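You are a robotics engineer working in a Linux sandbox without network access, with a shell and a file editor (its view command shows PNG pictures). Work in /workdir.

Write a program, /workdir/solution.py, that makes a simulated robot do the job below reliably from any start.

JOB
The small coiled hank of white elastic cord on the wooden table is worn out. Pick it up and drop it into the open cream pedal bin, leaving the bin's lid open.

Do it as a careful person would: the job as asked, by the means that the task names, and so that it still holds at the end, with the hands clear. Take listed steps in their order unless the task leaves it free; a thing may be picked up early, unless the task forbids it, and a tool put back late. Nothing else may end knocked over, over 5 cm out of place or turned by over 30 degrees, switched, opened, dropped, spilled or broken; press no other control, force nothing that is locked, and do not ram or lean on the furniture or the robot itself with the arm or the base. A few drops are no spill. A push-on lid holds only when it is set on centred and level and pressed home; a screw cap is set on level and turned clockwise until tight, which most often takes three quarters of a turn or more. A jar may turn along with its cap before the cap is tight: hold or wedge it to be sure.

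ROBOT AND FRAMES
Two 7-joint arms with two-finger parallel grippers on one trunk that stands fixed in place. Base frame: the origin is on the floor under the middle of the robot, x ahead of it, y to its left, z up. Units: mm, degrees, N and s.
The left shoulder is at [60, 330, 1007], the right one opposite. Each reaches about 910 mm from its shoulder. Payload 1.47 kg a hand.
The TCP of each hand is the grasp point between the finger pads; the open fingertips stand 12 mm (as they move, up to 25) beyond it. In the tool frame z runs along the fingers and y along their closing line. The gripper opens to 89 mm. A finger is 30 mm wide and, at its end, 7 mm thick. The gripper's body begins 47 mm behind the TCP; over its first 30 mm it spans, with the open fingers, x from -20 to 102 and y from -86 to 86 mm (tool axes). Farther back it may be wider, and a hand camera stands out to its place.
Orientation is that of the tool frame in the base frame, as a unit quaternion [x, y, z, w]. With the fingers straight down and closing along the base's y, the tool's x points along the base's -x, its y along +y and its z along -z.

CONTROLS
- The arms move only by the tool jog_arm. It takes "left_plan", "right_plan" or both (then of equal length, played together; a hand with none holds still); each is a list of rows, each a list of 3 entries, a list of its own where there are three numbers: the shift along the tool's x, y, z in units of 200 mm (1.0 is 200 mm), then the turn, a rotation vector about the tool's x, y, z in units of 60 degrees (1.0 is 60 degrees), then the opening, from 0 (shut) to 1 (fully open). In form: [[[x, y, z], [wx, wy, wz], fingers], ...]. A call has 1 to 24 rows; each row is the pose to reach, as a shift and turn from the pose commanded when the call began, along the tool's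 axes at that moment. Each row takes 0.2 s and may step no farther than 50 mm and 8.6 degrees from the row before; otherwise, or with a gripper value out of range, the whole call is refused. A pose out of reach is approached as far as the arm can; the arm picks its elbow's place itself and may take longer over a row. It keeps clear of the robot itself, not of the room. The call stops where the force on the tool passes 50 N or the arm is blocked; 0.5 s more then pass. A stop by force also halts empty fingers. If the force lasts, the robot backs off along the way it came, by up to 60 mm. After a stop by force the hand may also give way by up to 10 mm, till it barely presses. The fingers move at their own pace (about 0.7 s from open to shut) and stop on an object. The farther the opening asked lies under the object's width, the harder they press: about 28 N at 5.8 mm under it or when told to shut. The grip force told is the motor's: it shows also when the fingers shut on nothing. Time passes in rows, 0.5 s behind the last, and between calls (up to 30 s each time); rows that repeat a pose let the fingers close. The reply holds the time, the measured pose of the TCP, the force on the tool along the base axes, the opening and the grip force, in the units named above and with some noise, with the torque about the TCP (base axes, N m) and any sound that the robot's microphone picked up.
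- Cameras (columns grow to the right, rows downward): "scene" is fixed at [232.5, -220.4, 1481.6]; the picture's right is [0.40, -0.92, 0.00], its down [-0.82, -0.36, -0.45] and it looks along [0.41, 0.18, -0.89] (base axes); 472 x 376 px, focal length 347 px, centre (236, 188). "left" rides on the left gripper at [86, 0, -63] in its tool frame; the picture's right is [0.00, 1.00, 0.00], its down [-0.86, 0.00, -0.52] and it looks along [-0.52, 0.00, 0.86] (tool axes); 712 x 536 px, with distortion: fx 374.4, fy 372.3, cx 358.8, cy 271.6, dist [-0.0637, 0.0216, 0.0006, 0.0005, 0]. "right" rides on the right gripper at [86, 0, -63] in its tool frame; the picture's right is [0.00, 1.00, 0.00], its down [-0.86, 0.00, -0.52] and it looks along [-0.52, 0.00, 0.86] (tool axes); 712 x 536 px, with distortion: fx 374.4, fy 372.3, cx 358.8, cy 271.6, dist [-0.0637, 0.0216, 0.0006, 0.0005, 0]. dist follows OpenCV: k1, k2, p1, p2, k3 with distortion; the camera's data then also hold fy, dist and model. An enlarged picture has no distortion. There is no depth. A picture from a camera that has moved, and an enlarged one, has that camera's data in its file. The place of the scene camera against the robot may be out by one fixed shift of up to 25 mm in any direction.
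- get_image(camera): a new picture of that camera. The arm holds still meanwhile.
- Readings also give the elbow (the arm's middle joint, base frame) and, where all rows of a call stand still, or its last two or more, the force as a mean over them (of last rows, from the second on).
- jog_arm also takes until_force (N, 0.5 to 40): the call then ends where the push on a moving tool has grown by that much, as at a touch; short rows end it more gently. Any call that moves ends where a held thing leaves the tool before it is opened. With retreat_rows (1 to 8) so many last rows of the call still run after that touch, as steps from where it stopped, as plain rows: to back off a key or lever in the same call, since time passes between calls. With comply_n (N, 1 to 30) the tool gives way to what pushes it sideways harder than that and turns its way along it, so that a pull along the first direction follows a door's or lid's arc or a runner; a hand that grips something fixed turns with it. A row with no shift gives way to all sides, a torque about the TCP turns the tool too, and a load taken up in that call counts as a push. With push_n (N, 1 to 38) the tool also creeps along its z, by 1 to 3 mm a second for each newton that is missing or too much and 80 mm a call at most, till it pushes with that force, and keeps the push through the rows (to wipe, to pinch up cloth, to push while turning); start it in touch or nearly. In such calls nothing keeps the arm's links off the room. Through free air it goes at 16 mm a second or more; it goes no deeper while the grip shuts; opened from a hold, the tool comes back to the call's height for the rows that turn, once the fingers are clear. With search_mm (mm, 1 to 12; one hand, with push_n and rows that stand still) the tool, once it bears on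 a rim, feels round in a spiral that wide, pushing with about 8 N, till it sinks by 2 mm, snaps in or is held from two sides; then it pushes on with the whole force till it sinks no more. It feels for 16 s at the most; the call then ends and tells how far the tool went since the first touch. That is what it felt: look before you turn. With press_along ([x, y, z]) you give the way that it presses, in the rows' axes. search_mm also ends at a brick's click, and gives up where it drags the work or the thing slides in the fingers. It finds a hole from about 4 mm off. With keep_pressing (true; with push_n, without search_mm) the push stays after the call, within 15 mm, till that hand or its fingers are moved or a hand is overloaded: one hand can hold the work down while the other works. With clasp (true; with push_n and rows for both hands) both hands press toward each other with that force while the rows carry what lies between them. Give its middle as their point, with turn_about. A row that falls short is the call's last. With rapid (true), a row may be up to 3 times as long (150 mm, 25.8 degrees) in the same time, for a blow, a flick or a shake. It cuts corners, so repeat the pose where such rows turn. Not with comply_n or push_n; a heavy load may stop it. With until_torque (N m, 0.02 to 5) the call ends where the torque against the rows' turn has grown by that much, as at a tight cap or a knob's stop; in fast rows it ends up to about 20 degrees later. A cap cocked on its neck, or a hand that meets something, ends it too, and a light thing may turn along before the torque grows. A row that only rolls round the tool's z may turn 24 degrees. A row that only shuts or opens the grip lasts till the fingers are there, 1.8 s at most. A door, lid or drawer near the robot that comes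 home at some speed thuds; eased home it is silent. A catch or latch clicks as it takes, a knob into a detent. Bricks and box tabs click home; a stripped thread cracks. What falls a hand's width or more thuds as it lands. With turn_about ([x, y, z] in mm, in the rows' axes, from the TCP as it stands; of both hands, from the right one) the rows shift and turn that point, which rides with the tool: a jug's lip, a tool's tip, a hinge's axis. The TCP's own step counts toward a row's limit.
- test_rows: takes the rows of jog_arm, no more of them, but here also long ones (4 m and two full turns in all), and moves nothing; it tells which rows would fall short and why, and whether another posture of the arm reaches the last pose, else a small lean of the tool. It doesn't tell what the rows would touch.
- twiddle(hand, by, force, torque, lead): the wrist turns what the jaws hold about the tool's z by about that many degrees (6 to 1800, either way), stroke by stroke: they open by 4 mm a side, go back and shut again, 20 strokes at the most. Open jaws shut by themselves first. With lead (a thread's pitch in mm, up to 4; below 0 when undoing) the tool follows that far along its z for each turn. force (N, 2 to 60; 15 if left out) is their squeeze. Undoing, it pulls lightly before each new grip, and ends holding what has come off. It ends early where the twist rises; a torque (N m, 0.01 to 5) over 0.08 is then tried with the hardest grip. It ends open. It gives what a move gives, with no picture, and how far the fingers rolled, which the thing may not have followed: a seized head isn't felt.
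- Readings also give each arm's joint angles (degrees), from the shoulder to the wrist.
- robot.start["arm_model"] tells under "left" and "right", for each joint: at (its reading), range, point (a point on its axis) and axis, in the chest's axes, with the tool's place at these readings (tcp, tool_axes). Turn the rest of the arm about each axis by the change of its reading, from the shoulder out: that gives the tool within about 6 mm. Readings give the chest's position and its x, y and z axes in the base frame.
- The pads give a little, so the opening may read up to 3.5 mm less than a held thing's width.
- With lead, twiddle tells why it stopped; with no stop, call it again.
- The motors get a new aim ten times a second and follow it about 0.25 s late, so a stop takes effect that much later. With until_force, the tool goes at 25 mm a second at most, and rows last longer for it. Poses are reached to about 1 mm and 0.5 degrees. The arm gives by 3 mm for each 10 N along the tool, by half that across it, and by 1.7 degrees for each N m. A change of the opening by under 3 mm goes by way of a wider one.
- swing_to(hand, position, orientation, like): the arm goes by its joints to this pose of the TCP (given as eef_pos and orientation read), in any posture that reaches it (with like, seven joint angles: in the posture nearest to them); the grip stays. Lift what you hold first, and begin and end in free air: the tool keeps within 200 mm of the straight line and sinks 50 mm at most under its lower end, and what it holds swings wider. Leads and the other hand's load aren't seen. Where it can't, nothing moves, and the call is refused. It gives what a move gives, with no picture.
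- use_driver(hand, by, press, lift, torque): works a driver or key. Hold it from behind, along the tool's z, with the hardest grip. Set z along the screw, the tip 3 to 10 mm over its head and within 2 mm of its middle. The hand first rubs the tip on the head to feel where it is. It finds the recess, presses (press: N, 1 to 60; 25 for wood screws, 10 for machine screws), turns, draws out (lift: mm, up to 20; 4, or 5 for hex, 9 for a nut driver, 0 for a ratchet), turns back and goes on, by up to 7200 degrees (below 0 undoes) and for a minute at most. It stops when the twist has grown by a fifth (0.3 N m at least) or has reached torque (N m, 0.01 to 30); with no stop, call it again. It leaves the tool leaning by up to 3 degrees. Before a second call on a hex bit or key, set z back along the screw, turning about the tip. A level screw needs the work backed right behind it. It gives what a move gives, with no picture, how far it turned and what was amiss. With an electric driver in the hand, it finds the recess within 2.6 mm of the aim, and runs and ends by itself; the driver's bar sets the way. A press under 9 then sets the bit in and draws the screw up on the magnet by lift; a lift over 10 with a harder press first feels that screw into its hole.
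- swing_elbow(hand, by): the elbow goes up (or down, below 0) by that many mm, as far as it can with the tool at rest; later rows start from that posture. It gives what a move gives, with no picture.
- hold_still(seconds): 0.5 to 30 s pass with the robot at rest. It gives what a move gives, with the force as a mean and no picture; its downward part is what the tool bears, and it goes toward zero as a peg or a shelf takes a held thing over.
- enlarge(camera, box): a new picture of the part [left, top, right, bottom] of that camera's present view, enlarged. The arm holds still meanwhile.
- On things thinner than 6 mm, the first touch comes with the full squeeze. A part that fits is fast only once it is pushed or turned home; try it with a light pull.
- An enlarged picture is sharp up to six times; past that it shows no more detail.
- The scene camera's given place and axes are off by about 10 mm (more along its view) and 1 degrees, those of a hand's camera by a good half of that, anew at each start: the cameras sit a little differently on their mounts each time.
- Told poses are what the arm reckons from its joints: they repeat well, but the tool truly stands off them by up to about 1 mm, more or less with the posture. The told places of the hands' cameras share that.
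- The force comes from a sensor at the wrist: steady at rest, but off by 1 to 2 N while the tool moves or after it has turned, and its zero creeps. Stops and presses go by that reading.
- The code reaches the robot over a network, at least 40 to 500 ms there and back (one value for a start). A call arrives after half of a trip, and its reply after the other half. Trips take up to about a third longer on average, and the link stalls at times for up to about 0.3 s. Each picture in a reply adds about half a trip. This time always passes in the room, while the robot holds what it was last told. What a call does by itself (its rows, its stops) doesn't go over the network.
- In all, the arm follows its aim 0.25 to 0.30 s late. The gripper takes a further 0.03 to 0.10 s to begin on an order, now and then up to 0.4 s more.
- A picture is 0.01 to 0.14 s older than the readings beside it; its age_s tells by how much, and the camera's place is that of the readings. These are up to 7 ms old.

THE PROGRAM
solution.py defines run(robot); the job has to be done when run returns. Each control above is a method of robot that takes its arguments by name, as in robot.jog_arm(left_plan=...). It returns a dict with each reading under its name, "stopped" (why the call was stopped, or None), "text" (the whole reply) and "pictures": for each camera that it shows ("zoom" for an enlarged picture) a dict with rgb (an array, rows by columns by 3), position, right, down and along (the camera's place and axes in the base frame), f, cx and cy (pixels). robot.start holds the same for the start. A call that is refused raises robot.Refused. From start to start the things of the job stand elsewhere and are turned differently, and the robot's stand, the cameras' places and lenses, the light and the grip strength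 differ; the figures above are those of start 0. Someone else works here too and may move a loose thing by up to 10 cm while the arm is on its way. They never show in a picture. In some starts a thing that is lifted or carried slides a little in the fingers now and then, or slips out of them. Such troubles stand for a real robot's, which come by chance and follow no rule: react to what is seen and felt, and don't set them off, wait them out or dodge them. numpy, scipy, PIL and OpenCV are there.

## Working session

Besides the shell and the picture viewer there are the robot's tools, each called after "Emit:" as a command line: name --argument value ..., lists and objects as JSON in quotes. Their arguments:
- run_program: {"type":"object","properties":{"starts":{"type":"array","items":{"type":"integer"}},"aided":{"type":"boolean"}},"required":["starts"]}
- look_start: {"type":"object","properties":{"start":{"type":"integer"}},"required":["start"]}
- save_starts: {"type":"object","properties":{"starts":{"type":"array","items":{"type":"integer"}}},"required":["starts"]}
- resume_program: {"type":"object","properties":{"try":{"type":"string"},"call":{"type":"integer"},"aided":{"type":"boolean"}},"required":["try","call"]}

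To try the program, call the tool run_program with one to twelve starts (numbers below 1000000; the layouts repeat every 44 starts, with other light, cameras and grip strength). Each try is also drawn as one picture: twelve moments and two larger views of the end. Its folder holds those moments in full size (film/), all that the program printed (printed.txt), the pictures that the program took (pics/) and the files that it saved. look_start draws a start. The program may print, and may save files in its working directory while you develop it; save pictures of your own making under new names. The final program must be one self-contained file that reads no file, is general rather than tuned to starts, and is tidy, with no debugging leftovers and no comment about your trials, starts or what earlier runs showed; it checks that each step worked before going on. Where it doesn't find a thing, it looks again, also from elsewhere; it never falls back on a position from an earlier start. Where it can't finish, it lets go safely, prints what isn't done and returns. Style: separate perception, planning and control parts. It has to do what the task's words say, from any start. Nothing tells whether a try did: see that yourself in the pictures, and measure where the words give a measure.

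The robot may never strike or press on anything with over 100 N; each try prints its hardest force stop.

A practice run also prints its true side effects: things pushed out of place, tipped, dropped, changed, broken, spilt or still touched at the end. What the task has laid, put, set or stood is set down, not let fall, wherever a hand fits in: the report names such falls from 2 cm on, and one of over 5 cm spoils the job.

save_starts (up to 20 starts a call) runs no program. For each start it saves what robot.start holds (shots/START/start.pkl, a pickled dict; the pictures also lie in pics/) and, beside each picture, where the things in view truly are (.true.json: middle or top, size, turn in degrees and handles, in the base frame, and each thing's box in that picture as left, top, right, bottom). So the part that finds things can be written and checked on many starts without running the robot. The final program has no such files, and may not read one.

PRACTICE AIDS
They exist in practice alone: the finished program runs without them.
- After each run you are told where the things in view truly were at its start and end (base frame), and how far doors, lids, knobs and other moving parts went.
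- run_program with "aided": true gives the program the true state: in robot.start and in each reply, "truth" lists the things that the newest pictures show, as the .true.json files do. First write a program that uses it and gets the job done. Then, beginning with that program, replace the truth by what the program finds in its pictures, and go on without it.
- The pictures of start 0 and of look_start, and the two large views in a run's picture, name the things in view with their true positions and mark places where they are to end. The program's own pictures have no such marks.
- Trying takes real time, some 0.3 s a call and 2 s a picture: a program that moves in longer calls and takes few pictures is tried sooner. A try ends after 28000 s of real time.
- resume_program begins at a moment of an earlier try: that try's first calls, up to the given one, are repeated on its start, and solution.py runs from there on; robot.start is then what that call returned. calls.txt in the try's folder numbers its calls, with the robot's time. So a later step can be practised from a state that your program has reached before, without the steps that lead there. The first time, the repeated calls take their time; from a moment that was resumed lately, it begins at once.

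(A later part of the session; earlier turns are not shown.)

View /workdir/view/a.png

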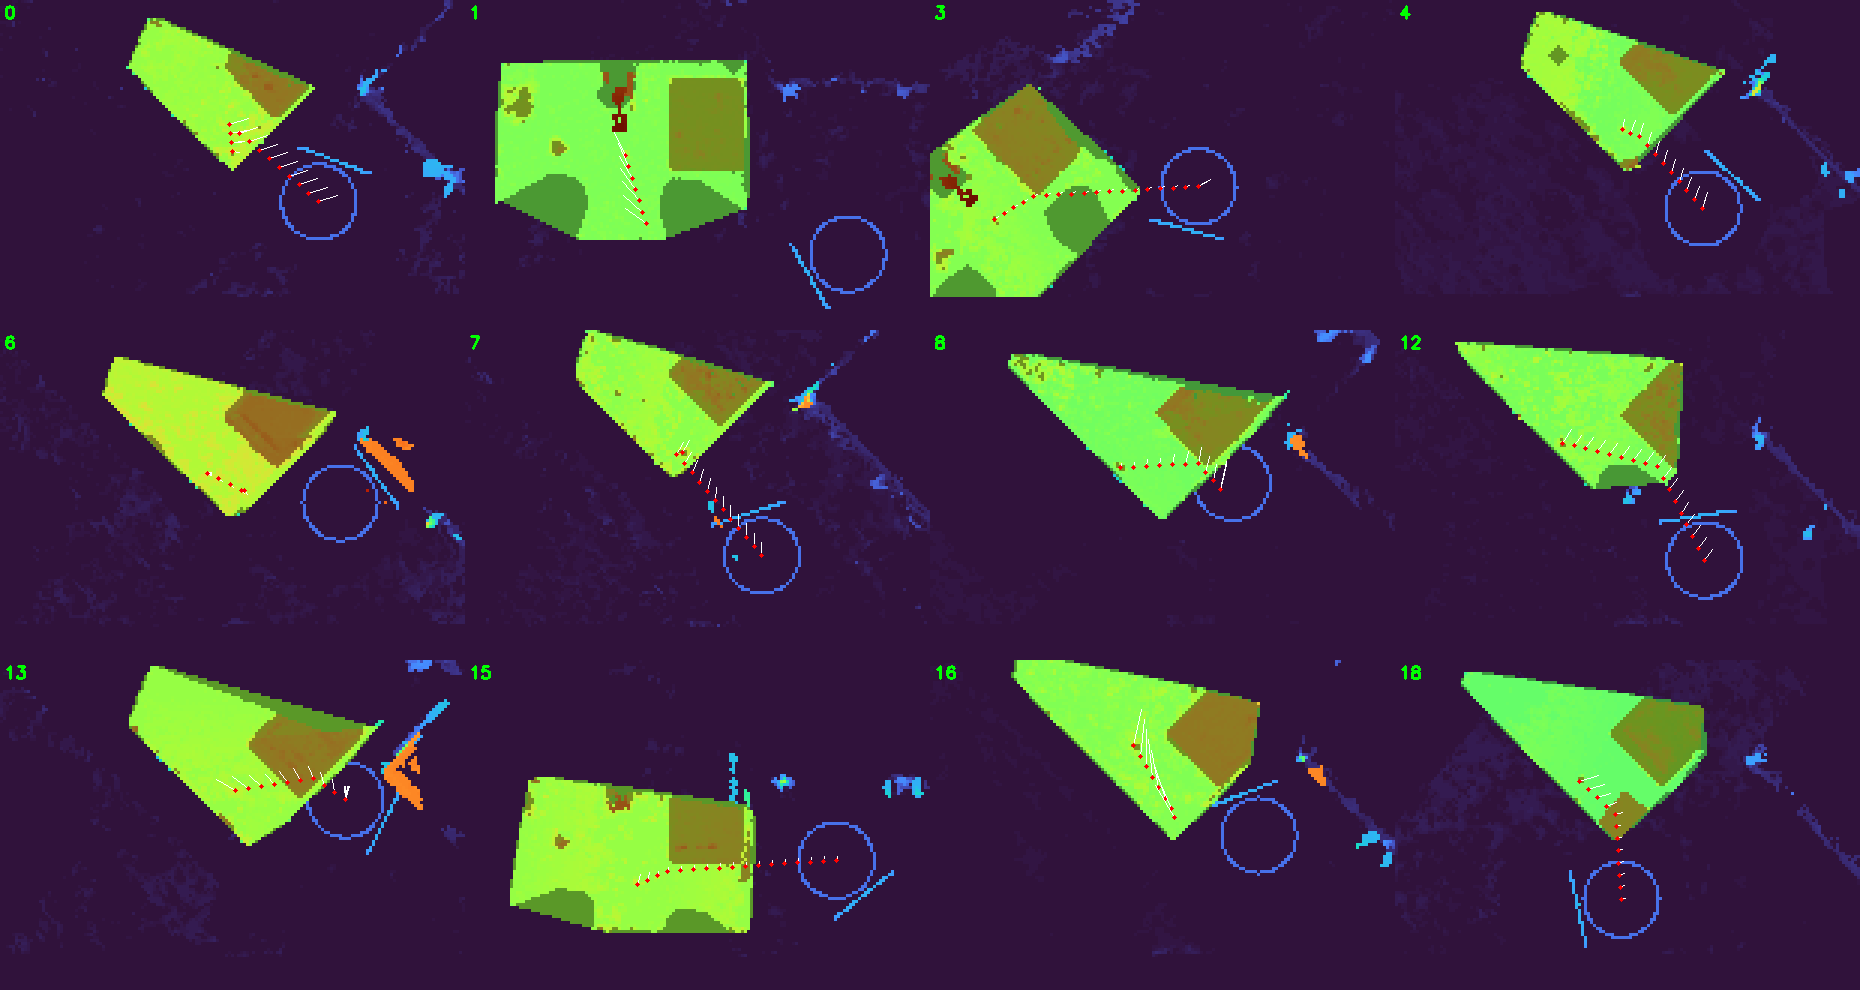

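```bash
cd /workdir && ls -la . src dev && wc -l src/*.py && cat src/0_head.py src/a_view.py src/b_stereo.py
```

```text
.:
total 60
drwxr-xr-x  9 agent agent 4096 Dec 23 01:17 .
drwxr-xr-x 22 root  root  4096 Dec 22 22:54 ..
drwxr-xr-x  2 agent agent 4096 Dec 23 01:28 dev
-rw-r--r--  1 agent agent 1310 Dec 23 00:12 kin.py
-rw-r--r--  1 agent agent  865 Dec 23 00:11 mont.py
drwxr-xr-x  2 agent agent 4096 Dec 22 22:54 pics
drwxr-xr-x 54 agent agent 4096 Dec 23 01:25 runs
drwxr-xr-x 32 agent agent 4096 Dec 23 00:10 shots
-rw-r--r--  1 agent agent 4890 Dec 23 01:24 solution.py
drwxr-xr-x  2 agent agent 4096 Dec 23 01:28 src
drwxr-xr-x  3 agent agent 4096 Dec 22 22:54 start0
-rw-r--r--  1 agent agent  666 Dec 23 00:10 summ.py
drwxr-xr-x  2 agent agent 4096 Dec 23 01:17 view

dev:
total 116
drwxr-xr-x 2 agent agent 4096 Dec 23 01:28 .
drwxr-xr-x 9 agent agent 4096 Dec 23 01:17 ..
-rw-r--r-- 1 agent agent 3482 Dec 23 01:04 base.py
-rw-r--r-- 1 agent agent  676 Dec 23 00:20 cam.py
-rw-r--r-- 1 agent agent  837 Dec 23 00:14 e1.py
-rw-r--r-- 1 agent agent 2670 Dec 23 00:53 e10.py
-rw-r--r-- 1 agent agent 3039 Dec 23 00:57 e11.py
-rw-r--r-- 1 agent agent 3159 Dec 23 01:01 e12.py
-rw-r--r-- 1 agent agent 3385 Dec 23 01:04 e13.py
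-rw-r--r-- 1 agent agent 2347 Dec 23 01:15 e14.py
-rw-r--r-- 1 agent agent 1408 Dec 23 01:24 e15.py
-rw-r--r-- 1 agent agent  576 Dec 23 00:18 e2.py
-rw-r--r-- 1 agent agent 3000 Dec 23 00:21 e3.py
-rw-r--r-- 1 agent agent 2945 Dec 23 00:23 e4.py
-rw-r--r-- 1 agent agent  164 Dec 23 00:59 e5.py
-rw-r--r-- 1 agent agent  866 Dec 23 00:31 e6.py
-rw-r--r-- 1 agent agent 1094 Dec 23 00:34 e7.py
-rw-r--r-- 1 agent agent 2698 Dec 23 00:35 e8.py
-rw-r--r-- 1 agent agent 3168 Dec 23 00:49 e9.py
-rw-r--r-- 1 agent agent  794 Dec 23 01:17 ld.py
-rw-r--r-- 1 agent agent  988 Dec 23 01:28 lib.py
-rw-r--r-- 1 agent agent  483 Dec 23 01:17 t1.py
-rw-r--r-- 1 agent agent  690 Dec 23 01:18 t2.py
-rw-r--r-- 1 agent agent  870 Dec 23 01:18 t3.py
-rw-r--r-- 1 agent agent 1314 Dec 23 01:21 t4.py
-rw-r--r-- 1 agent agent  441 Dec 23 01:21 t5.py
-rw-r--r-- 1 agent agent  631 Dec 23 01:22 t6.py
-rw-r--r-- 1 agent agent  968 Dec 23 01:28 t7.py
-rw-r--r-- 1 agent agent  243 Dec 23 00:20 truth.py

src:
total 52
drwxr-xr-x 2 agent agent  4096 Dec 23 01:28 .
drwxr-xr-x 9 agent agent  4096 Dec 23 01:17 ..
-rw-r--r-- 1 agent agent  3562 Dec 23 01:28 0_head.py
-rw-r--r-- 1 agent agent  4445 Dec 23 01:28 a_view.py
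-rw-r--r-- 1 agent agent  1651 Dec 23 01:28 b_stereo.py
-rw-r--r-- 1 agent agent  3584 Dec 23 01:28 c_hank.py
-rw-r--r-- 1 agent agent  2710 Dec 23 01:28 d_bin.py
-rw-r--r-- 1 agent agent  4229 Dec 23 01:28 e_terrain.py
-rw-r--r-- 1 agent agent 11863 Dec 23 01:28 p_plan.py
  106 src/0_head.py
   79 src/a_view.py
   24 src/b_stereo.py
   78 src/c_hank.py
   58 src/d_bin.py
   77 src/e_terrain.py
  213 src/p_plan.py
  635 total
"""Pick up the hank of elastic cord and drop it into the open pedal bin.

Perception finds the hank, the bin and the relief of the room in the pictures. Planning chooses the
hand, the grasp and the way to the bin. Control moves the arms and checks every step.
Lengths are in mm and angles in degrees, in the robot's base frame unless said otherwise.
"""
from dataclasses import dataclass, replace

import cv2
import numpy as np
from scipy import ndimage
from scipy.spatial import cKDTree
from scipy.spatial.transform import Rotation

# The hank lying flat, about its middle: a loop and a cut tail, tied by a pink band.
HANK_OUTLINE = np.array([
    (-14.6, -6.1), (-2.5, -11.9), (-2.9, -6.7), (-2.2, 0.5), (2.5, -2.9), (7.9, -4.6), (10.6, -3.7), (14.6, 4.6),
    (13.0, 8.0), (8.9, 10.6), (4.0, 11.9), (-0.8, 10.9), (-2.8, 7.7), (-5.3, 6.2), (-5.3, 3.5), (-9.8, 1.1)])
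HANK_BAND = np.array([-2.5, 3.8])
HANK_THICKNESS = 7.0
TAIL_NORMAL = 62.0  # closing along this direction lays one pad flat on the cut tail

BIN_RADIUS = 125.0
BIN_HEIGHT = 345.0
BIN_BOTTOM = 25.0
LID_OFFSET = 148.0  # from the bin's axis to the middle of the upright lid
LID_LEVEL = 474.0
USUAL_TABLE_HEIGHT = 750.0  # only aims the first look

SHOULDERS = {"left": np.array([60.0, 330.0, 1007.0]), "right": np.array([60.0, -330.0, 1007.0])}
SIDES = {"left": 1, "right": -1}
FULL_GAP = 88.9
OPEN_GAP = 55.0
FINGER_WIDTH = 30.0
TIP_OPEN = 22.3  # fingertips beyond the TCP at OPEN_GAP
TIP_SHUT = 25.2  # and when shut on the hank
UP = np.array([0.0, 0.0, 1.0])


# ------------------------------------------------------------------------------------------------ geometry

def wrap(angle, period=360.0):
    return (angle + period / 2) % period - period / 2


def level(angle):
    """Horizontal unit vectors at these angles from the x axis."""
    angle = np.radians(angle)
    return np.stack([np.cos(angle), np.sin(angle), np.zeros_like(angle)], -1)


def bearing(origin, target):
    offset = np.asarray(target) - origin
    return np.degrees(np.arctan2(offset[..., 1], offset[..., 0]))


def span(a, b):
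    """Horizontal distance."""
    return np.linalg.norm(np.asarray(a)[..., :2] - np.asarray(b)[..., :2], axis=-1)


def at_height(point, z):
    return np.array([point[0], point[1], z], float)


def level_grid(centre, half, step):
    """A square of points on the level of `centre`, with x along the columns and y along the rows."""
    offsets = np.arange(-round(half / step), round(half / step) + 1) * step
    x, y = np.meshgrid(centre[0] + offsets, centre[1] + offsets)
    return np.stack([x, y, np.full(x.shape, float(centre[2]))], -1)


@dataclass
class Frame:
    """The TCP and the tool's axes, as columns."""
    origin: np.ndarray
    axes: np.ndarray

    def carry(self, points):
        return self.origin + np.asarray(points, float) @ self.axes.T


@dataclass
class Pose:
    """A tool pose with a level closing line, or an array of them.

    The fingers end at `tip` when shut and lean from straight down by `tilt` toward `heading`, the camera's side.
    """
    tip: np.ndarray
    heading: float
    tilt: float

    @property
    def axes(self):
        ahead, tilt = level(self.heading), np.radians(self.tilt)[..., None]
        x, z = ahead * np.cos(tilt) + UP * np.sin(tilt), ahead * np.sin(tilt) - UP * np.cos(tilt)
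        return np.stack([x, np.cross(z, x), z], -1)

    @property
    def frame(self):
        return Frame(self.tip - TIP_SHUT * self.axes[..., 2], self.axes)

    def raised(self, by):
        return replace(self, tip=self.tip + by * UP)


# ---------------------------------------------------------------------------------------------- perception

class View:
    """A picture with its camera. A hand camera's view also has the tool's frame, its gap and its mounting error."""

    def __init__(self, picture, tool=None, gap=OPEN_GAP, shift=(0.0, 0.0, 0.0)):
        self.rgb = np.ascontiguousarray(picture["rgb"])
        self.axes = np.array([picture["right"], picture["down"], picture["along"]], float)
        self.told_origin = np.array(picture["position"], float)
        self.focal = np.array([picture["f"], picture.get("fy", picture["f"])], float)
        self.centre = np.array([picture["cx"], picture["cy"]], float)
        self.dist = np.array(picture.get("dist", np.zeros(5)), float)
        self.size = np.array(self.rgb.shape[1::-1])
        self.tool, self.gap, self.shift = tool, gap, np.array(shift, float)

    @property
    def origin(self):
        return self.told_origin + self.shift @ self.axes

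    def project(self, points):
        """Pixels of base-frame points, far outside the picture for those behind or beside the lens."""
        local = (np.asarray(points, float) - self.origin) @ self.axes.T
        depth = np.maximum(local[..., 2], 1e-6)
        x, y = local[..., 0] / depth, local[..., 1] / depth
        r2 = x * x + y * y
        k1, k2, p1, p2, k3 = self.dist
        gain = 1 + r2 * (k1 + r2 * (k2 + r2 * k3))
        u = x * gain + 2 * p1 * x * y + p2 * (r2 + 2 * x * x)
        v = y * gain + 2 * p2 * x * y + p1 * (r2 + 2 * y * y)
        return np.where((r2 < 4)[..., None], np.stack([u, v], -1) * self.focal + self.centre, -1e4)

    def sample(self, image, points):
        """Values of an image of this view at a two-dimensional array of base-frame points."""
        return cv2.remap(image, self.project(points).astype(np.float32), None, cv2.INTER_LINEAR,
                         borderMode=cv2.BORDER_REPLICATE)

    def colours(self, points):
        return self.sample(self.rgb.astype(np.float32), points)

    def shows(self, points, margin=1.5):
        """Which of a two-dimensional array of points lie in the picture and not behind the camera's own fingers."""
        mask = np.zeros(self.rgb.shape[:2], np.uint8)
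        mask[2:-2, 2:-2] = 255
        if self.tool is not None:
            inner, half = self.gap / 2 - margin, FINGER_WIDTH / 2 + margin
            end = np.interp(self.gap, (25, OPEN_GAP), (TIP_SHUT, TIP_OPEN)) + margin
            section = [(inner, end), (inner + 8 + 2 * margin, end), (inner + 16 + 2 * margin, -6),
                       (inner + 45, -30), (inner, -30)]
            for side in (1, -1):
                corners = self.tool.carry([(x, side * y, z) for x in (half, -half) for y, z in section])
                cv2.fillConvexPoly(mask, cv2.convexHull(self.project(corners).astype(np.int32)), 0)
        return self.sample(mask, points) == 255


def mounting_error(views):
    """How far a hand camera sits from its told place, along the picture's axes, or None if that isn't clear.

    It is the shift that best lays the outline of the opened fingertips on their dark image in these views.
    """
    view = views[-1]
    brightest = np.max([np.log(other.rgb.mean(2, dtype=np.float32) + 10) for other in views], axis=0)
    brightest = cv2.GaussianBlur(brightest, (0, 0), 1.0)
    pad, back, front = OPEN_GAP / 2, OPEN_GAP / 2 + 7.5, 12.0
    edges = np.array([((x, pad, TIP_OPEN - 0.5), (0, -1, 0)) for x in np.linspace(-11, 9, 6)]
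                     + [((front, y, TIP_OPEN), (0.7, 0, 0.7)) for y in np.linspace(pad + 2.5, back - 1, 6)]
                     + [((front, back, z), (0, 1, 0)) for z in np.linspace(TIP_OPEN - 11, TIP_OPEN - 2, 4)])
    points, outward = np.concatenate([edges, edges * (1, -1, 1)]).transpose(1, 0, 2)
    shift, contrast = np.zeros(3), 0.0
    for reach, step, depth in ((18, 1.2, 1.2), (1.5, 0.25, 0.6)):
        offsets = np.arange(-reach, reach + step / 2, step)
        shifts = shift + np.stack(np.meshgrid(offsets, offsets, offsets), -1).reshape(-1, 3)
        moved = ((shifts - view.shift) @ view.axes)[:, None]
        outside, inside = (view.sample(brightest, view.tool.carry(points + way * outward) - moved)
                           for way in (depth, -depth))
        contrasts = np.minimum(outside - inside, 1.3).mean(1)
        shift, contrast = shifts[contrasts.argmax()], contrasts.max()
    return shift if contrast > 0.3 else None


def stereo_points(first, second):
    """Surface points from two views of a hand camera that moved to its right between them."""
    base = np.linalg.norm(second.origin - first.origin)
    right = (second.origin - first.origin) / base
    down = np.cross(first.axes[2], right)
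    down /= np.linalg.norm(down)
    focal, (width, height), reach = first.focal[0], first.size, 144
    u, v = np.meshgrid(np.arange(width + reach, dtype=np.float32), np.arange(height, dtype=np.float32))
    rays = np.stack([u - reach - width / 2, v - height / 2, np.full_like(u, focal)], -1) / focal
    rays = rays @ np.array([right, down, np.cross(right, down)])
    pair = [cv2.GaussianBlur(view.colours(view.origin + rays), (0, 0), 0.8) for view in (first, second)]
    matcher = cv2.StereoSGBM_create(0, reach, 7, P1=600, P2=5000, disp12MaxDiff=1, preFilterCap=31, uniquenessRatio=12,
                                    speckleWindowSize=250, speckleRange=1, mode=cv2.STEREO_SGBM_MODE_HH)
    disparity = matcher.compute(*(image.astype(np.uint8) for image in pair)).astype(np.float32) / 16
    points = first.origin + rays * (focal * base / np.maximum(disparity, 1))[..., None]

    # Blank surfaces match anywhere, so only matches whose fine detail agrees are kept.
    a, b = (grey - cv2.GaussianBlur(grey, (0, 0), 4) for grey in (image.mean(2) for image in pair))
    b = cv2.remap(b, u - disparity, v, cv2.INTER_LINEAR)
    ab, aa, bb = (cv2.blur(product, (13, 13)) for product in (a * b, a * a, b * b))
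    alike = ab > 0.6 * np.sqrt(np.abs(aa * bb))
    return points[(disparity > 4) & alike & first.shows(points, margin=3) & second.shows(points, margin=3)]
```

```bash
cd /workdir && cat src/c_hank.py src/d_bin.py src/e_terrain.py
```

```text
def turned(shape, yaw, side):
    return shape[..., :1] * level(yaw) + side * shape[..., 1:] * level(yaw + 90)


@dataclass
class Hank:
    centre: np.ndarray
    yaw: float
    side: int  # 1 the usual way up, -1 turned over
    score: float = 0.0

    @property
    def outline(self):
        return self.centre + turned(HANK_OUTLINE, self.yaw, self.side)

    @property
    def ground(self):
        return self.centre[2] - HANK_THICKNESS / 2

    def lies_as(self, other, distance):
        return (span(self.centre, other.centre) < distance and self.side == other.side
                and abs(wrap(self.yaw - other.yaw)) < 15)


def pink_spots(view, around, radius, count):
    """Places on the level of `around` where a spot of the band's size is pinker than all that surrounds it."""
    step = max(radius / 400, 0.6)
    grid = level_grid(around, radius, step)
    red, green, blue = np.log(view.colours(grid) + 15).transpose(2, 0, 1)
    pink = cv2.GaussianBlur(red + blue - 2 * green, (0, 0), 1.5 / step)
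    reach = round(10 / step)
    ring = cv2.circle(np.zeros((2 * reach + 1,) * 2, np.uint8), (reach, reach), reach, 1)
    strength = (pink - cv2.dilate(pink, ring)) * (view.shows(grid) & (span(grid, around) < radius))
    peaks = (strength == ndimage.maximum_filter(strength, 3 * reach)) & (strength > 0.03)
    return grid[peaks][np.argsort(-strength[peaks])[:count]]


def fit_hank(view, spot):
    """Best pose of the hank's outline round a pink spot.

    The score is the share of the outline's pattern that colour and texture explain, whatever the hank lies on.
    """
    step, slack = 0.5, 7
    grid = level_grid(spot, 27, step)
    colours = view.colours(grid)
    log = np.log(cv2.GaussianBlur(colours, (0, 0), 1.2) + 15)
    detail = np.abs(np.log(colours[..., 1] + 15) - log[..., 1])
    features = np.dstack([log, np.sqrt(cv2.GaussianBlur(detail, (0, 0), 1.5))])
    used = (span(grid, spot) > 4.5) & (span(grid, spot) < 27) & view.shows(grid)
    if used.sum() < 4000:
        return Hank(spot, 0.0, 1)
    samples = features[used] - features[used].mean(0)
    spread, directions = np.linalg.eigh(samples.T @ samples / len(samples))
    planes = np.zeros((5, *used.shape), np.float32)
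    planes[:4, used] = (samples @ directions / np.sqrt(spread + 2e-5)).T
    planes[4] = used
    middle = len(used) // 2 - slack

    def fit(yaw, side):
        pattern = np.zeros((2 * middle + 1,) * 2, np.float32)
        corners = turned(HANK_OUTLINE - HANK_BAND, yaw, side)[:, :2] / step + middle
        cv2.fillPoly(pattern, [np.round(corners * 16).astype(np.int32)], 1.0, shift=4)
        means = np.array([cv2.matchTemplate(plane, pattern, cv2.TM_CCORR) for plane in planes]) / len(samples)
        scores = (means[:4] ** 2).sum(0) / np.maximum(means[4] * (1 - means[4]), 0.06)
        row, column = np.unravel_index(scores.argmax(), scores.shape)
        band = spot + step * np.array([column - slack, row - slack, 0])
        return Hank(band - turned(HANK_BAND, yaw, side), yaw, side, float(scores.max()))

    best = max((fit(yaw, side) for yaw in range(0, 360, 12) for side in (1, -1)), key=lambda hank: hank.score)
    return max((fit(best.yaw + turn, best.side) for turn in range(-8, 9, 2)), key=lambda hank: hank.score)


def find_hank(view, around, radius, least_score=0.55):
    """The hank within `radius` of `around`, lying on that level, or None."""
    fits = [fit_hank(view, spot) for spot in pink_spots(view, around, radius, 4)]
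    return max((hank for hank in fits if hank.score > least_score), key=lambda hank: hank.score, default=None)


@dataclass
class Bin:
    centre: np.ndarray  # the middle of the rim
    lid_side: float = None  # bearing of the upright lid from there; None where furniture hides it

    @property
    def rim(self):
        return self.centre + BIN_RADIUS * level(np.arange(0, 360, 3.0))

    @property
    def lid_edge(self):
        if self.lid_side is None:
            return np.empty((0, 3))
        turn = np.radians(np.arange(-20, 201, 3))[:, None]
        middle = at_height(self.centre + LID_OFFSET * level(self.lid_side), LID_LEVEL)
        return middle + BIN_RADIUS * (np.cos(turn) * level(self.lid_side + 90) + np.sin(turn) * UP)


def bin_mouths(view, around, radius, least_score):
    """Middles of dark discs as wide and as high as the bin's mouth, the most convincing first."""
    step, pad = 4.0, 40
    grid = level_grid(at_height(around, BIN_HEIGHT), radius + pad * step, step)
    shown = view.shows(grid)
    light = np.log(cv2.GaussianBlur(view.colours(grid).mean(2), (0, 0), 0.7) + 8)
    dark = np.clip((np.log(np.percentile(view.rgb, 85)) - light - 0.7) / 0.6, 0, 1)

    def beside(image, angle, distance):
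        x, y = pad + np.round(level(angle)[:2] * distance / step).astype(int)
        return image[y:y + len(image) - 2 * pad, x:x + len(image) - 2 * pad]

    total, count = 0.0, 0
    for angle in np.arange(0, 360, 7.5):
        inside = np.max([beside(light, angle, BIN_RADIUS - inset) for inset in (14, 24)], axis=0)
        outside = np.max([beside(light, angle, BIN_RADIUS + outset) for outset in (-2, 2, 8)], axis=0)
        visible = beside(shown, angle, BIN_RADIUS - 24) & beside(shown, angle, BIN_RADIUS + 8)
        total = total + visible * np.clip((outside - inside) / 0.7, 0, 1) * beside(dark, angle, BIN_RADIUS - 19)
        count = count + visible
    scores = cv2.GaussianBlur(total / np.maximum(count, 30), (0, 0), 0.8)
    peaks = (scores == ndimage.maximum_filter(scores, 41)) & (scores > least_score)
    return list(grid[pad:-pad, pad:-pad][peaks][np.argsort(-scores[peaks])])


def confirm_bin(centre, points):
    """The bin with its lid's side, if the surface points show a raised rim round this mouth."""
    near = points[span(points, centre) < 2 * BIN_RADIUS]
    on_rim = (np.abs(span(near, centre) - BIN_RADIUS) < 25) & (np.abs(near[:, 2] - BIN_HEIGHT) < 60)
    if on_rim.sum() < 300:
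        return None
    weights = (1, 1, 0.4)
    raised = cKDTree(near[near[:, 2] > BIN_HEIGHT + 50] * weights)

    def support(option):
        return np.clip(1 - raised.query(option.lid_edge * weights)[0] / 40, 0, 1).mean()

    best = max((Bin(centre, float(side)) for side in range(0, 360, 3)), key=support)
    return best if support(best) > 0.4 else Bin(centre)


def ground_under(points, place):
    """Height of the surface round a place, or None where too little of it was seen."""
    heights = points[(span(points, place) < 40) & (np.abs(points[:, 2] - place[2]) < 80), 2]
    return float(np.median(heights)) if len(heights) > 100 else None


class Terrain:
    """A height map of the room in front of the robot; everything counts as solid down to the floor."""
    CELL = 10.0
    CORNER = np.array([0.0, -1000.0])
    SHAPE = (140, 200)
    OWN_TRUNK = 210.0  # what lies behind this x is the robot itself

    def __init__(self, clouds, bin_, table_height):
        self.bin = bin_
        self.cells = np.stack([*(np.indices(self.SHAPE) * self.CELL + self.CORNER[:, None, None]),
                               np.full(self.SHAPE, table_height)], -1)
        self.top = np.zeros(self.SHAPE)
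        self.bare = np.zeros(self.SHAPE, bool)
        for points in clouds:
            self._add(points[points[:, 0] > self.OWN_TRUNK], table_height)
        self.table = self._convex_part(np.abs(self.top - table_height) < 25)
        self.top[self.table] = np.maximum(self.top[self.table], table_height)
        self.bare = ndimage.binary_closing(self.bare, iterations=3) & self.table & (self.top < table_height + 8)
        for edge in (bin_.rim, bin_.lid_edge):
            np.maximum.at(self.top, self.index(edge), edge[:, 2])
        self._sphere_floors = {}

    def index(self, points):
        cells = np.round((np.asarray(points)[..., :2] - self.CORNER) / self.CELL).astype(int)
        return tuple(np.clip(cells[..., axis], 0, self.SHAPE[axis] - 1) for axis in (0, 1))

    def _add(self, points, table_height):
        """Enter one cloud, levelled by the table top where it shows enough of it."""
        points = points[(span(points, self.bin.centre) > 220) | (points[:, 2] > LID_LEVEL + BIN_RADIUS + 50)]
        flat = points[np.abs(points[:, 2] - table_height) < 30][::7]
        if len(flat) > 5000:
            terms = np.c_[flat[:, :2], np.ones(len(flat))]
            errors = flat[:, 2] - np.percentile(flat[:, 2], 25)
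            for tolerance in (5, 4, 3, 2):
                close = np.abs(errors) < tolerance
                plane = np.linalg.lstsq(terms[close], flat[close, 2], rcond=None)[0]
                errors = flat[:, 2] - terms @ plane
            points = points + (table_height - points[:, :2] @ plane[:2] - plane[2])[:, None] * UP
        cell = np.ravel_multi_index(self.index(points), self.SHAPE)
        order = np.lexsort((-points[:, 2], cell))
        cells, first, count = np.unique(cell[order], return_index=True, return_counts=True)
        cells, tops = cells[count > 8], points[order[first[count > 8] + 8], 2]
        self.top.flat[cells] = np.maximum(self.top.flat[cells], tops)
        self.bare.flat[cells] |= np.abs(tops - table_height) < 5

    def _convex_part(self, mask):
        labels, count = ndimage.label(ndimage.binary_opening(mask))
        hull = np.zeros(self.SHAPE, np.uint8)
        if count:
            largest = labels == 1 + np.bincount(labels.ravel())[1:].argmax()
            cv2.fillConvexPoly(hull, cv2.convexHull(cv2.findNonZero(largest.astype(np.uint8))), 1)
        return hull > 0

    def clears(self, centres, radius):
        """Which spheres of this radius stay off everything."""
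        if radius not in self._sphere_floors:
            reach = int(radius / self.CELL)
            squares = radius ** 2 - (self.CELL ** 2 * (np.indices((2 * reach + 1,) * 2) - reach) ** 2).sum(0)
            self._sphere_floors[radius] = ndimage.grey_dilation(self.top, footprint=squares > 0,
                                                                structure=np.sqrt(np.abs(squares)))
        return centres[..., 2] > self._sphere_floors[radius][self.index(centres)]

    def depth_in(self, region):
        return ndimage.distance_transform_edt(region) * self.CELL

    def slip_risk(self):
        """How bad it is if the hank slips above each cell: harmless on bare table or in the bin, worst on the floor."""
        risk = np.interp(self.depth_in(self.table), (10, 60), (1.0, 0.06)) + 0.15 * (self.table & ~self.bare)
        return np.where(span(self.cells, self.bin.centre) < BIN_RADIUS - 30, 0.06, risk)
```

```bash
cd /workdir && cat src/p_plan.py
```

```text
# ------------------------------------------------------------------------------------------------ planning

WRIST_BEHIND_TIP = 272.0
WRIST_OFFSET = 76.0  # of the wrist joint from the tool's axis
WRIST_REACH = (230.0, 632.0)  # from the shoulder
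MOST_TWIST = 125.0  # of the heading against the arm's own direction

# Spheres round the hand, with a margin: middle from the fingertips along the tool's axes, and radius.
FINGER_SPHERE = ((0, 0, -25), 35)
HAND_SPHERES = [((0, 30, -75), 40), ((0, -30, -75), 40), ((86, 0, -91), 55), ((50, 0, -125), 55),
                ((0, 0, -135), 65), ((0, 0, -205), 85), ((0, 0, -WRIST_BEHIND_TIP), 85)]
FOREARM_SPHERES = [(76, 85), (150, 85), (230, 85), (310, 85)]  # from the wrist toward the shoulder, and radius

HEADINGS, TILTS = np.meshgrid(np.arange(-204, 205, 6.0), np.arange(0, 56, 5.0), indexing="ij")
TURN_COSTS = 0.004 * np.hypot(*(np.indices((3, 3)) - 1))
NEVER = 1e6
STRIDE = 44.0
CARRY_HEIGHT = 45.0  # of the fingertips over the table
LOWEST_RELEASE = BIN_HEIGHT + 35
RELAY_COST = 2.0


@dataclass
class Plan:
    """Poses from above the hank to where it is let go: over the bin or, for a relay, above a spot on the table."""
    hand: str
    poses: list
    cost: float
    next_hand: str = None  # the hand that takes over after a relay


def in_reach(hand, pose, spare=0.0):
    along = pose.axes[..., 2]
    to_shoulder = SHOULDERS[hand] - (pose.tip - WRIST_BEHIND_TIP * along)
    axial = (to_shoulder * along).sum(-1)
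    radial = np.linalg.norm(to_shoulder - axial[..., None] * along, axis=-1)
    stretch = np.hypot(axial, radial - WRIST_OFFSET)
    twist = np.abs(pose.heading - bearing(SHOULDERS[hand], pose.tip))
    return (stretch > WRIST_REACH[0]) & (stretch < WRIST_REACH[1] - spare) & (twist < MOST_TWIST)


def in_the_clear(hand, pose, terrain, touching=False):
    """Whether hand and forearm stay off the room; `touching` leaves the fingers out."""
    axes = pose.axes
    spheres = [(pose.tip + axes @ middle, radius) for middle, radius in HAND_SPHERES + [FINGER_SPHERE] * (not touching)]
    wrist = pose.tip - WRIST_BEHIND_TIP * axes[..., 2]
    toward = (SHOULDERS[hand] - wrist) / np.linalg.norm(SHOULDERS[hand] - wrist, axis=-1, keepdims=True)
    spheres += [(wrist + distance * toward, radius) for distance, radius in FOREARM_SPHERES]
    return np.all([terrain.clears(centres, radius) for centres, radius in spheres], axis=0)


def strides(*corners):
    """Points along straight legs between the corners, at most one stride apart."""
    points = [corners[0]]
    for a, b in zip(corners, corners[1:]):
        points += list(np.linspace(a, b, int(np.ceil(np.linalg.norm(b - a) / STRIDE - 1e-6)) + 1)[1:])
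    return points


def cost_off(heading, tilt, weight=1.0):
    """A cost for every orientation that grows with its difference from the given one."""
    return weight * np.hypot(HEADINGS - heading, TILTS - tilt)


class Course:
    """The cheapest way to turn the tool while its tip passes through given points, in reach and in the clear.

    `end_costs[i]` is the cost of ending at point i in each orientation, `wait_costs[i]` that of turning there.
    """

    def __init__(self, hand, tips, terrain, end_costs, wait_costs):
        self.tips, self.end_costs, self.wait_costs = tips, end_costs, wait_costs
        self.costs = [np.full(HEADINGS.shape, NEVER)] * (len(tips) + 1)
        for i in reversed(range(len(tips))):
            poses = Pose(tips[i], HEADINGS, TILTS)
            barred = NEVER * ~(in_reach(hand, poses) & in_the_clear(hand, poses, terrain))
            cost, last = np.maximum(np.minimum(end_costs[i], self._after_turn(self.costs[i + 1])), barred), None
            while not np.array_equal(cost, last):
                cost, last = np.maximum(np.minimum(cost, self._after_turn(cost) + wait_costs[i]), barred), cost
            self.costs[i] = cost

    @staticmethod
    def _after_turn(cost):
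        return ndimage.grey_erosion(cost, structure=-TURN_COSTS, mode="constant", cval=NEVER)

    def best(self, start_costs):
        """The poses and the cost of the cheapest course, or (None, NEVER)."""
        totals = start_costs + self.costs[0]
        if totals.min() >= NEVER:
            return None, NEVER
        i, (row, column), poses = 0, np.unravel_index(totals.argmin(), totals.shape), []
        while True:
            poses.append(Pose(self.tips[i], HEADINGS[row, column], TILTS[row, column]))
            if np.broadcast_to(self.end_costs[i], totals.shape)[row, column] <= self.costs[i][row, column]:
                return poses, float(totals.min())
            options = np.array([np.pad(cost, 1, constant_values=NEVER)[row:row + 3, column:column + 3] + TURN_COSTS
                                for cost in (self.costs[i] + self.wait_costs[i], self.costs[i + 1])])
            advance, down, right = np.unravel_index(options.argmin(), options.shape)
            i, row, column = i + advance, row + down - 1, column + right - 1


def plan_travel(hand, start, goal, terrain):
    """Poses that take the hand from one pose to another, going up and down at the lower end as steeply as it can."""
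    low, high = sorted((start.tip, goal.tip), key=lambda tip: tip[2])
    for share in (0.7, 0.35, 0.0):
        tips = strides(start.tip, low + share * (high[2] - low[2]) * UP, goal.tip)
        end_costs = [NEVER] * (len(tips) - 1) + [cost_off(goal.heading, goal.tilt)]
        poses, cost = Course(hand, tips, terrain, end_costs, [0.02] * len(tips)).best(cost_off(start.heading, start.tilt))
        if cost < 25:
            return poses[1:-1] + [goal]
    return None


def overhead_pose(hand, target, height):
    """A pose from which the hand camera looks straight down, as nearly above the target as the arm reaches."""
    heading = bearing(SHOULDERS[hand], target)
    distances = np.arange(max(span(SHOULDERS[hand], target) - 50, 280), 250, -10)
    poses = (Pose(at_height(SHOULDERS[hand] + distance * level(heading), height), heading, 30.0) for distance in distances)
    return next(pose for pose in poses if in_reach(hand, pose, spare=30))


def grasp_pose(hank, heading, tilt):
    """The pose in which the pads, just clear of the ground, lie on the hank's outermost points."""
    ahead, across, slope = level(heading), level(heading + 90), np.tan(np.radians(np.maximum(tilt, 1e-3)))
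    outline = hank.outline - hank.centre
    along, depth = ahead @ outline.T, across @ outline.T
    middle = (depth.max(-1) + depth.min(-1)) / 2
    weights = [np.exp(side * depth / 0.7) for side in (1, -1)]
    contact = sum((weight * along).sum(-1) / weight.sum(-1) for weight in weights) / 2
    half = HANK_THICKNESS / 2
    corner = contact - (np.minimum(FINGER_WIDTH, half / slope) - half * slope) / 2  # the pads' lowest corner
    pose = Pose(at_height(hank.centre, hank.ground + 0.3), heading, tilt)
    offset = middle[..., None] * across + corner[..., None] * ahead + FINGER_WIDTH / 2 * pose.axes[..., 0]
    return replace(pose, tip=pose.tip + offset)


def lean_cost(tilt):
    return 0.7 * (tilt / 30) ** 2


def grasp_costs(hand, hank, terrain):
    """For each orientation: how poorly the pads would hold the hank, NEVER where the hand can't get there."""
    poses = grasp_pose(hank, HEADINGS, TILTS)
    off_tail = wrap(hank.side * (HEADINGS + 90 - hank.yaw) - TAIL_NORMAL, 180)
    costs = np.interp(off_tail, (-62, -42, -27, -12, 0, 12, 30, 48, 70), (4, 3, 1, 0.15, 0, 0.3, 1.2, 3, 4))
    landing = np.array([terrain.top[terrain.index(poses.tip + poses.axes @ (x, y, 0))]
                        for x in (-20, 0, 15) for y in (-38, -28, 28, 38)])
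    costs += 3 * (landing.max(0) > hank.ground + 7) + 0.3 * ((landing < hank.ground - 20).mean(0))
    costs += lean_cost(TILTS) + np.abs(HEADINGS - bearing(SHOULDERS[hand], hank.centre)) / 500
    return np.where(in_reach(hand, poses, spare=3) & in_the_clear(hand, poses, terrain, touching=True), costs, NEVER)


def safest_turning_point(start, goal, terrain):
    """The point to carry the hank through so that it spends as little of the way as possible over the floor."""
    risk = terrain.slip_risk()
    options = np.vstack([terrain.cells[terrain.depth_in(terrain.table) > 15], start])
    shares = np.linspace(0, 1, 30)[:, None, None]
    totals = sum(risk[terrain.index(end + shares * (options - end))].mean(0) * span(options, end) for end in (start, goal))
    return at_height(options[(totals + 0.01 * span(options, goal)).argmin()], start[2])


def plan_drop(hand, start, start_costs, terrain):
    """The best way from `start` to a low release over the bin's mouth."""
    risk, centre, plans = terrain.slip_risk(), terrain.bin.centre, []
    over_table = terrain.table[terrain.index(start)]
    routes = [([safest_turning_point(start, centre, terrain)], 0.0)] * bool(over_table) + [([], 0.5)]
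    for via, route_cost in routes:
        for drop in [centre, *(centre + 45 * level(np.arange(0, 360, 60.0)))]:
            tips = strides(start, *via, at_height(drop, start[2]), at_height(drop, LOWEST_RELEASE))
            fall_costs = np.interp([tip[2] for tip in tips], (LOWEST_RELEASE, 500, 600, 800), (0, 0.6, 2.5, 8))
            end_costs = [cost + TILTS / 400 if span(tip, drop) < 1 else NEVER for tip, cost in zip(tips, fall_costs)]
            wait_costs = [0.01 + 0.2 * risk[terrain.index(tip)] + 0.03 * (not terrain.table[terrain.index(tip)])
                          for tip in tips]
            poses, cost = Course(hand, tips, terrain, end_costs, wait_costs).best(start_costs)
            if poses:
                plans.append(Plan(hand, poses, cost + route_cost + span(drop, centre) / 150))
    return min(plans, key=lambda plan: plan.cost, default=None)


def plan_relay(hank, start, grasps, terrain):
    """The best way to move the hank to a spot of bare table from which a hand can take it well and get low at the bin."""
    hand = min(grasps, key=lambda name: grasps[name].min())
    spots = terrain.cells[terrain.depth_in(terrain.bare) > 50]
    if grasps[hand].min() >= NEVER or not len(spots):
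        return None
    first = np.unravel_index(grasps[hand].argmin(), HEADINGS.shape)
    start_costs = np.where(grasps[hand] == grasps[hand][first], 0, NEVER)
    plans = []
    for taker, shoulder in SHOULDERS.items():
        spot = spots[(span(spots, shoulder).clip(min=600) + 0.3 * span(spots, terrain.bin.centre)).argmin()]
        facing = bearing(shoulder, spot)
        moved = Hank(at_height(spot, hank.centre[2]), facing + 90 - hank.side * TAIL_NORMAL, hank.side)
        above = at_height(spot, start[2])
        onward = plan_drop(taker, above, grasp_costs(taker, moved, terrain), terrain)
        askew = np.abs(wrap(hank.yaw + HEADINGS - HEADINGS[first] - moved.yaw, 180))
        tips = strides(start, safest_turning_point(start, above, terrain), above)
        end_costs = [NEVER] * (len(tips) - 1) + [askew / 60 + np.abs(TILTS - TILTS[first]) / 10]
        poses, cost = Course(hand, tips, terrain, end_costs, [0.01] * len(tips)).best(start_costs)
        if onward and poses:
            plans.append(Plan(hand, poses, RELAY_COST + cost + onward.cost, taker))
    return min(plans, key=lambda plan: plan.cost, default=None)


def plan_job(hank, terrain, ready_hand=None, may_relay=True):
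    """The best plan for the hank as it lies, or None; the hand that is already there is preferred."""
    start = at_height(hank.centre, hank.ground + CARRY_HEIGHT)
    grasps = {hand: grasp_costs(hand, hank, terrain) + 0.4 * (hand != ready_hand) for hand in SHOULDERS}
    plans = [plan_drop(hand, start, costs, terrain) for hand, costs in grasps.items() if costs.min() < NEVER]
    if may_relay and all(plan is None or plan.cost > RELAY_COST for plan in plans):
        plans.append(plan_relay(hank, start, grasps, terrain))
    return min((plan for plan in plans if plan), key=lambda plan: plan.cost, default=None)
```

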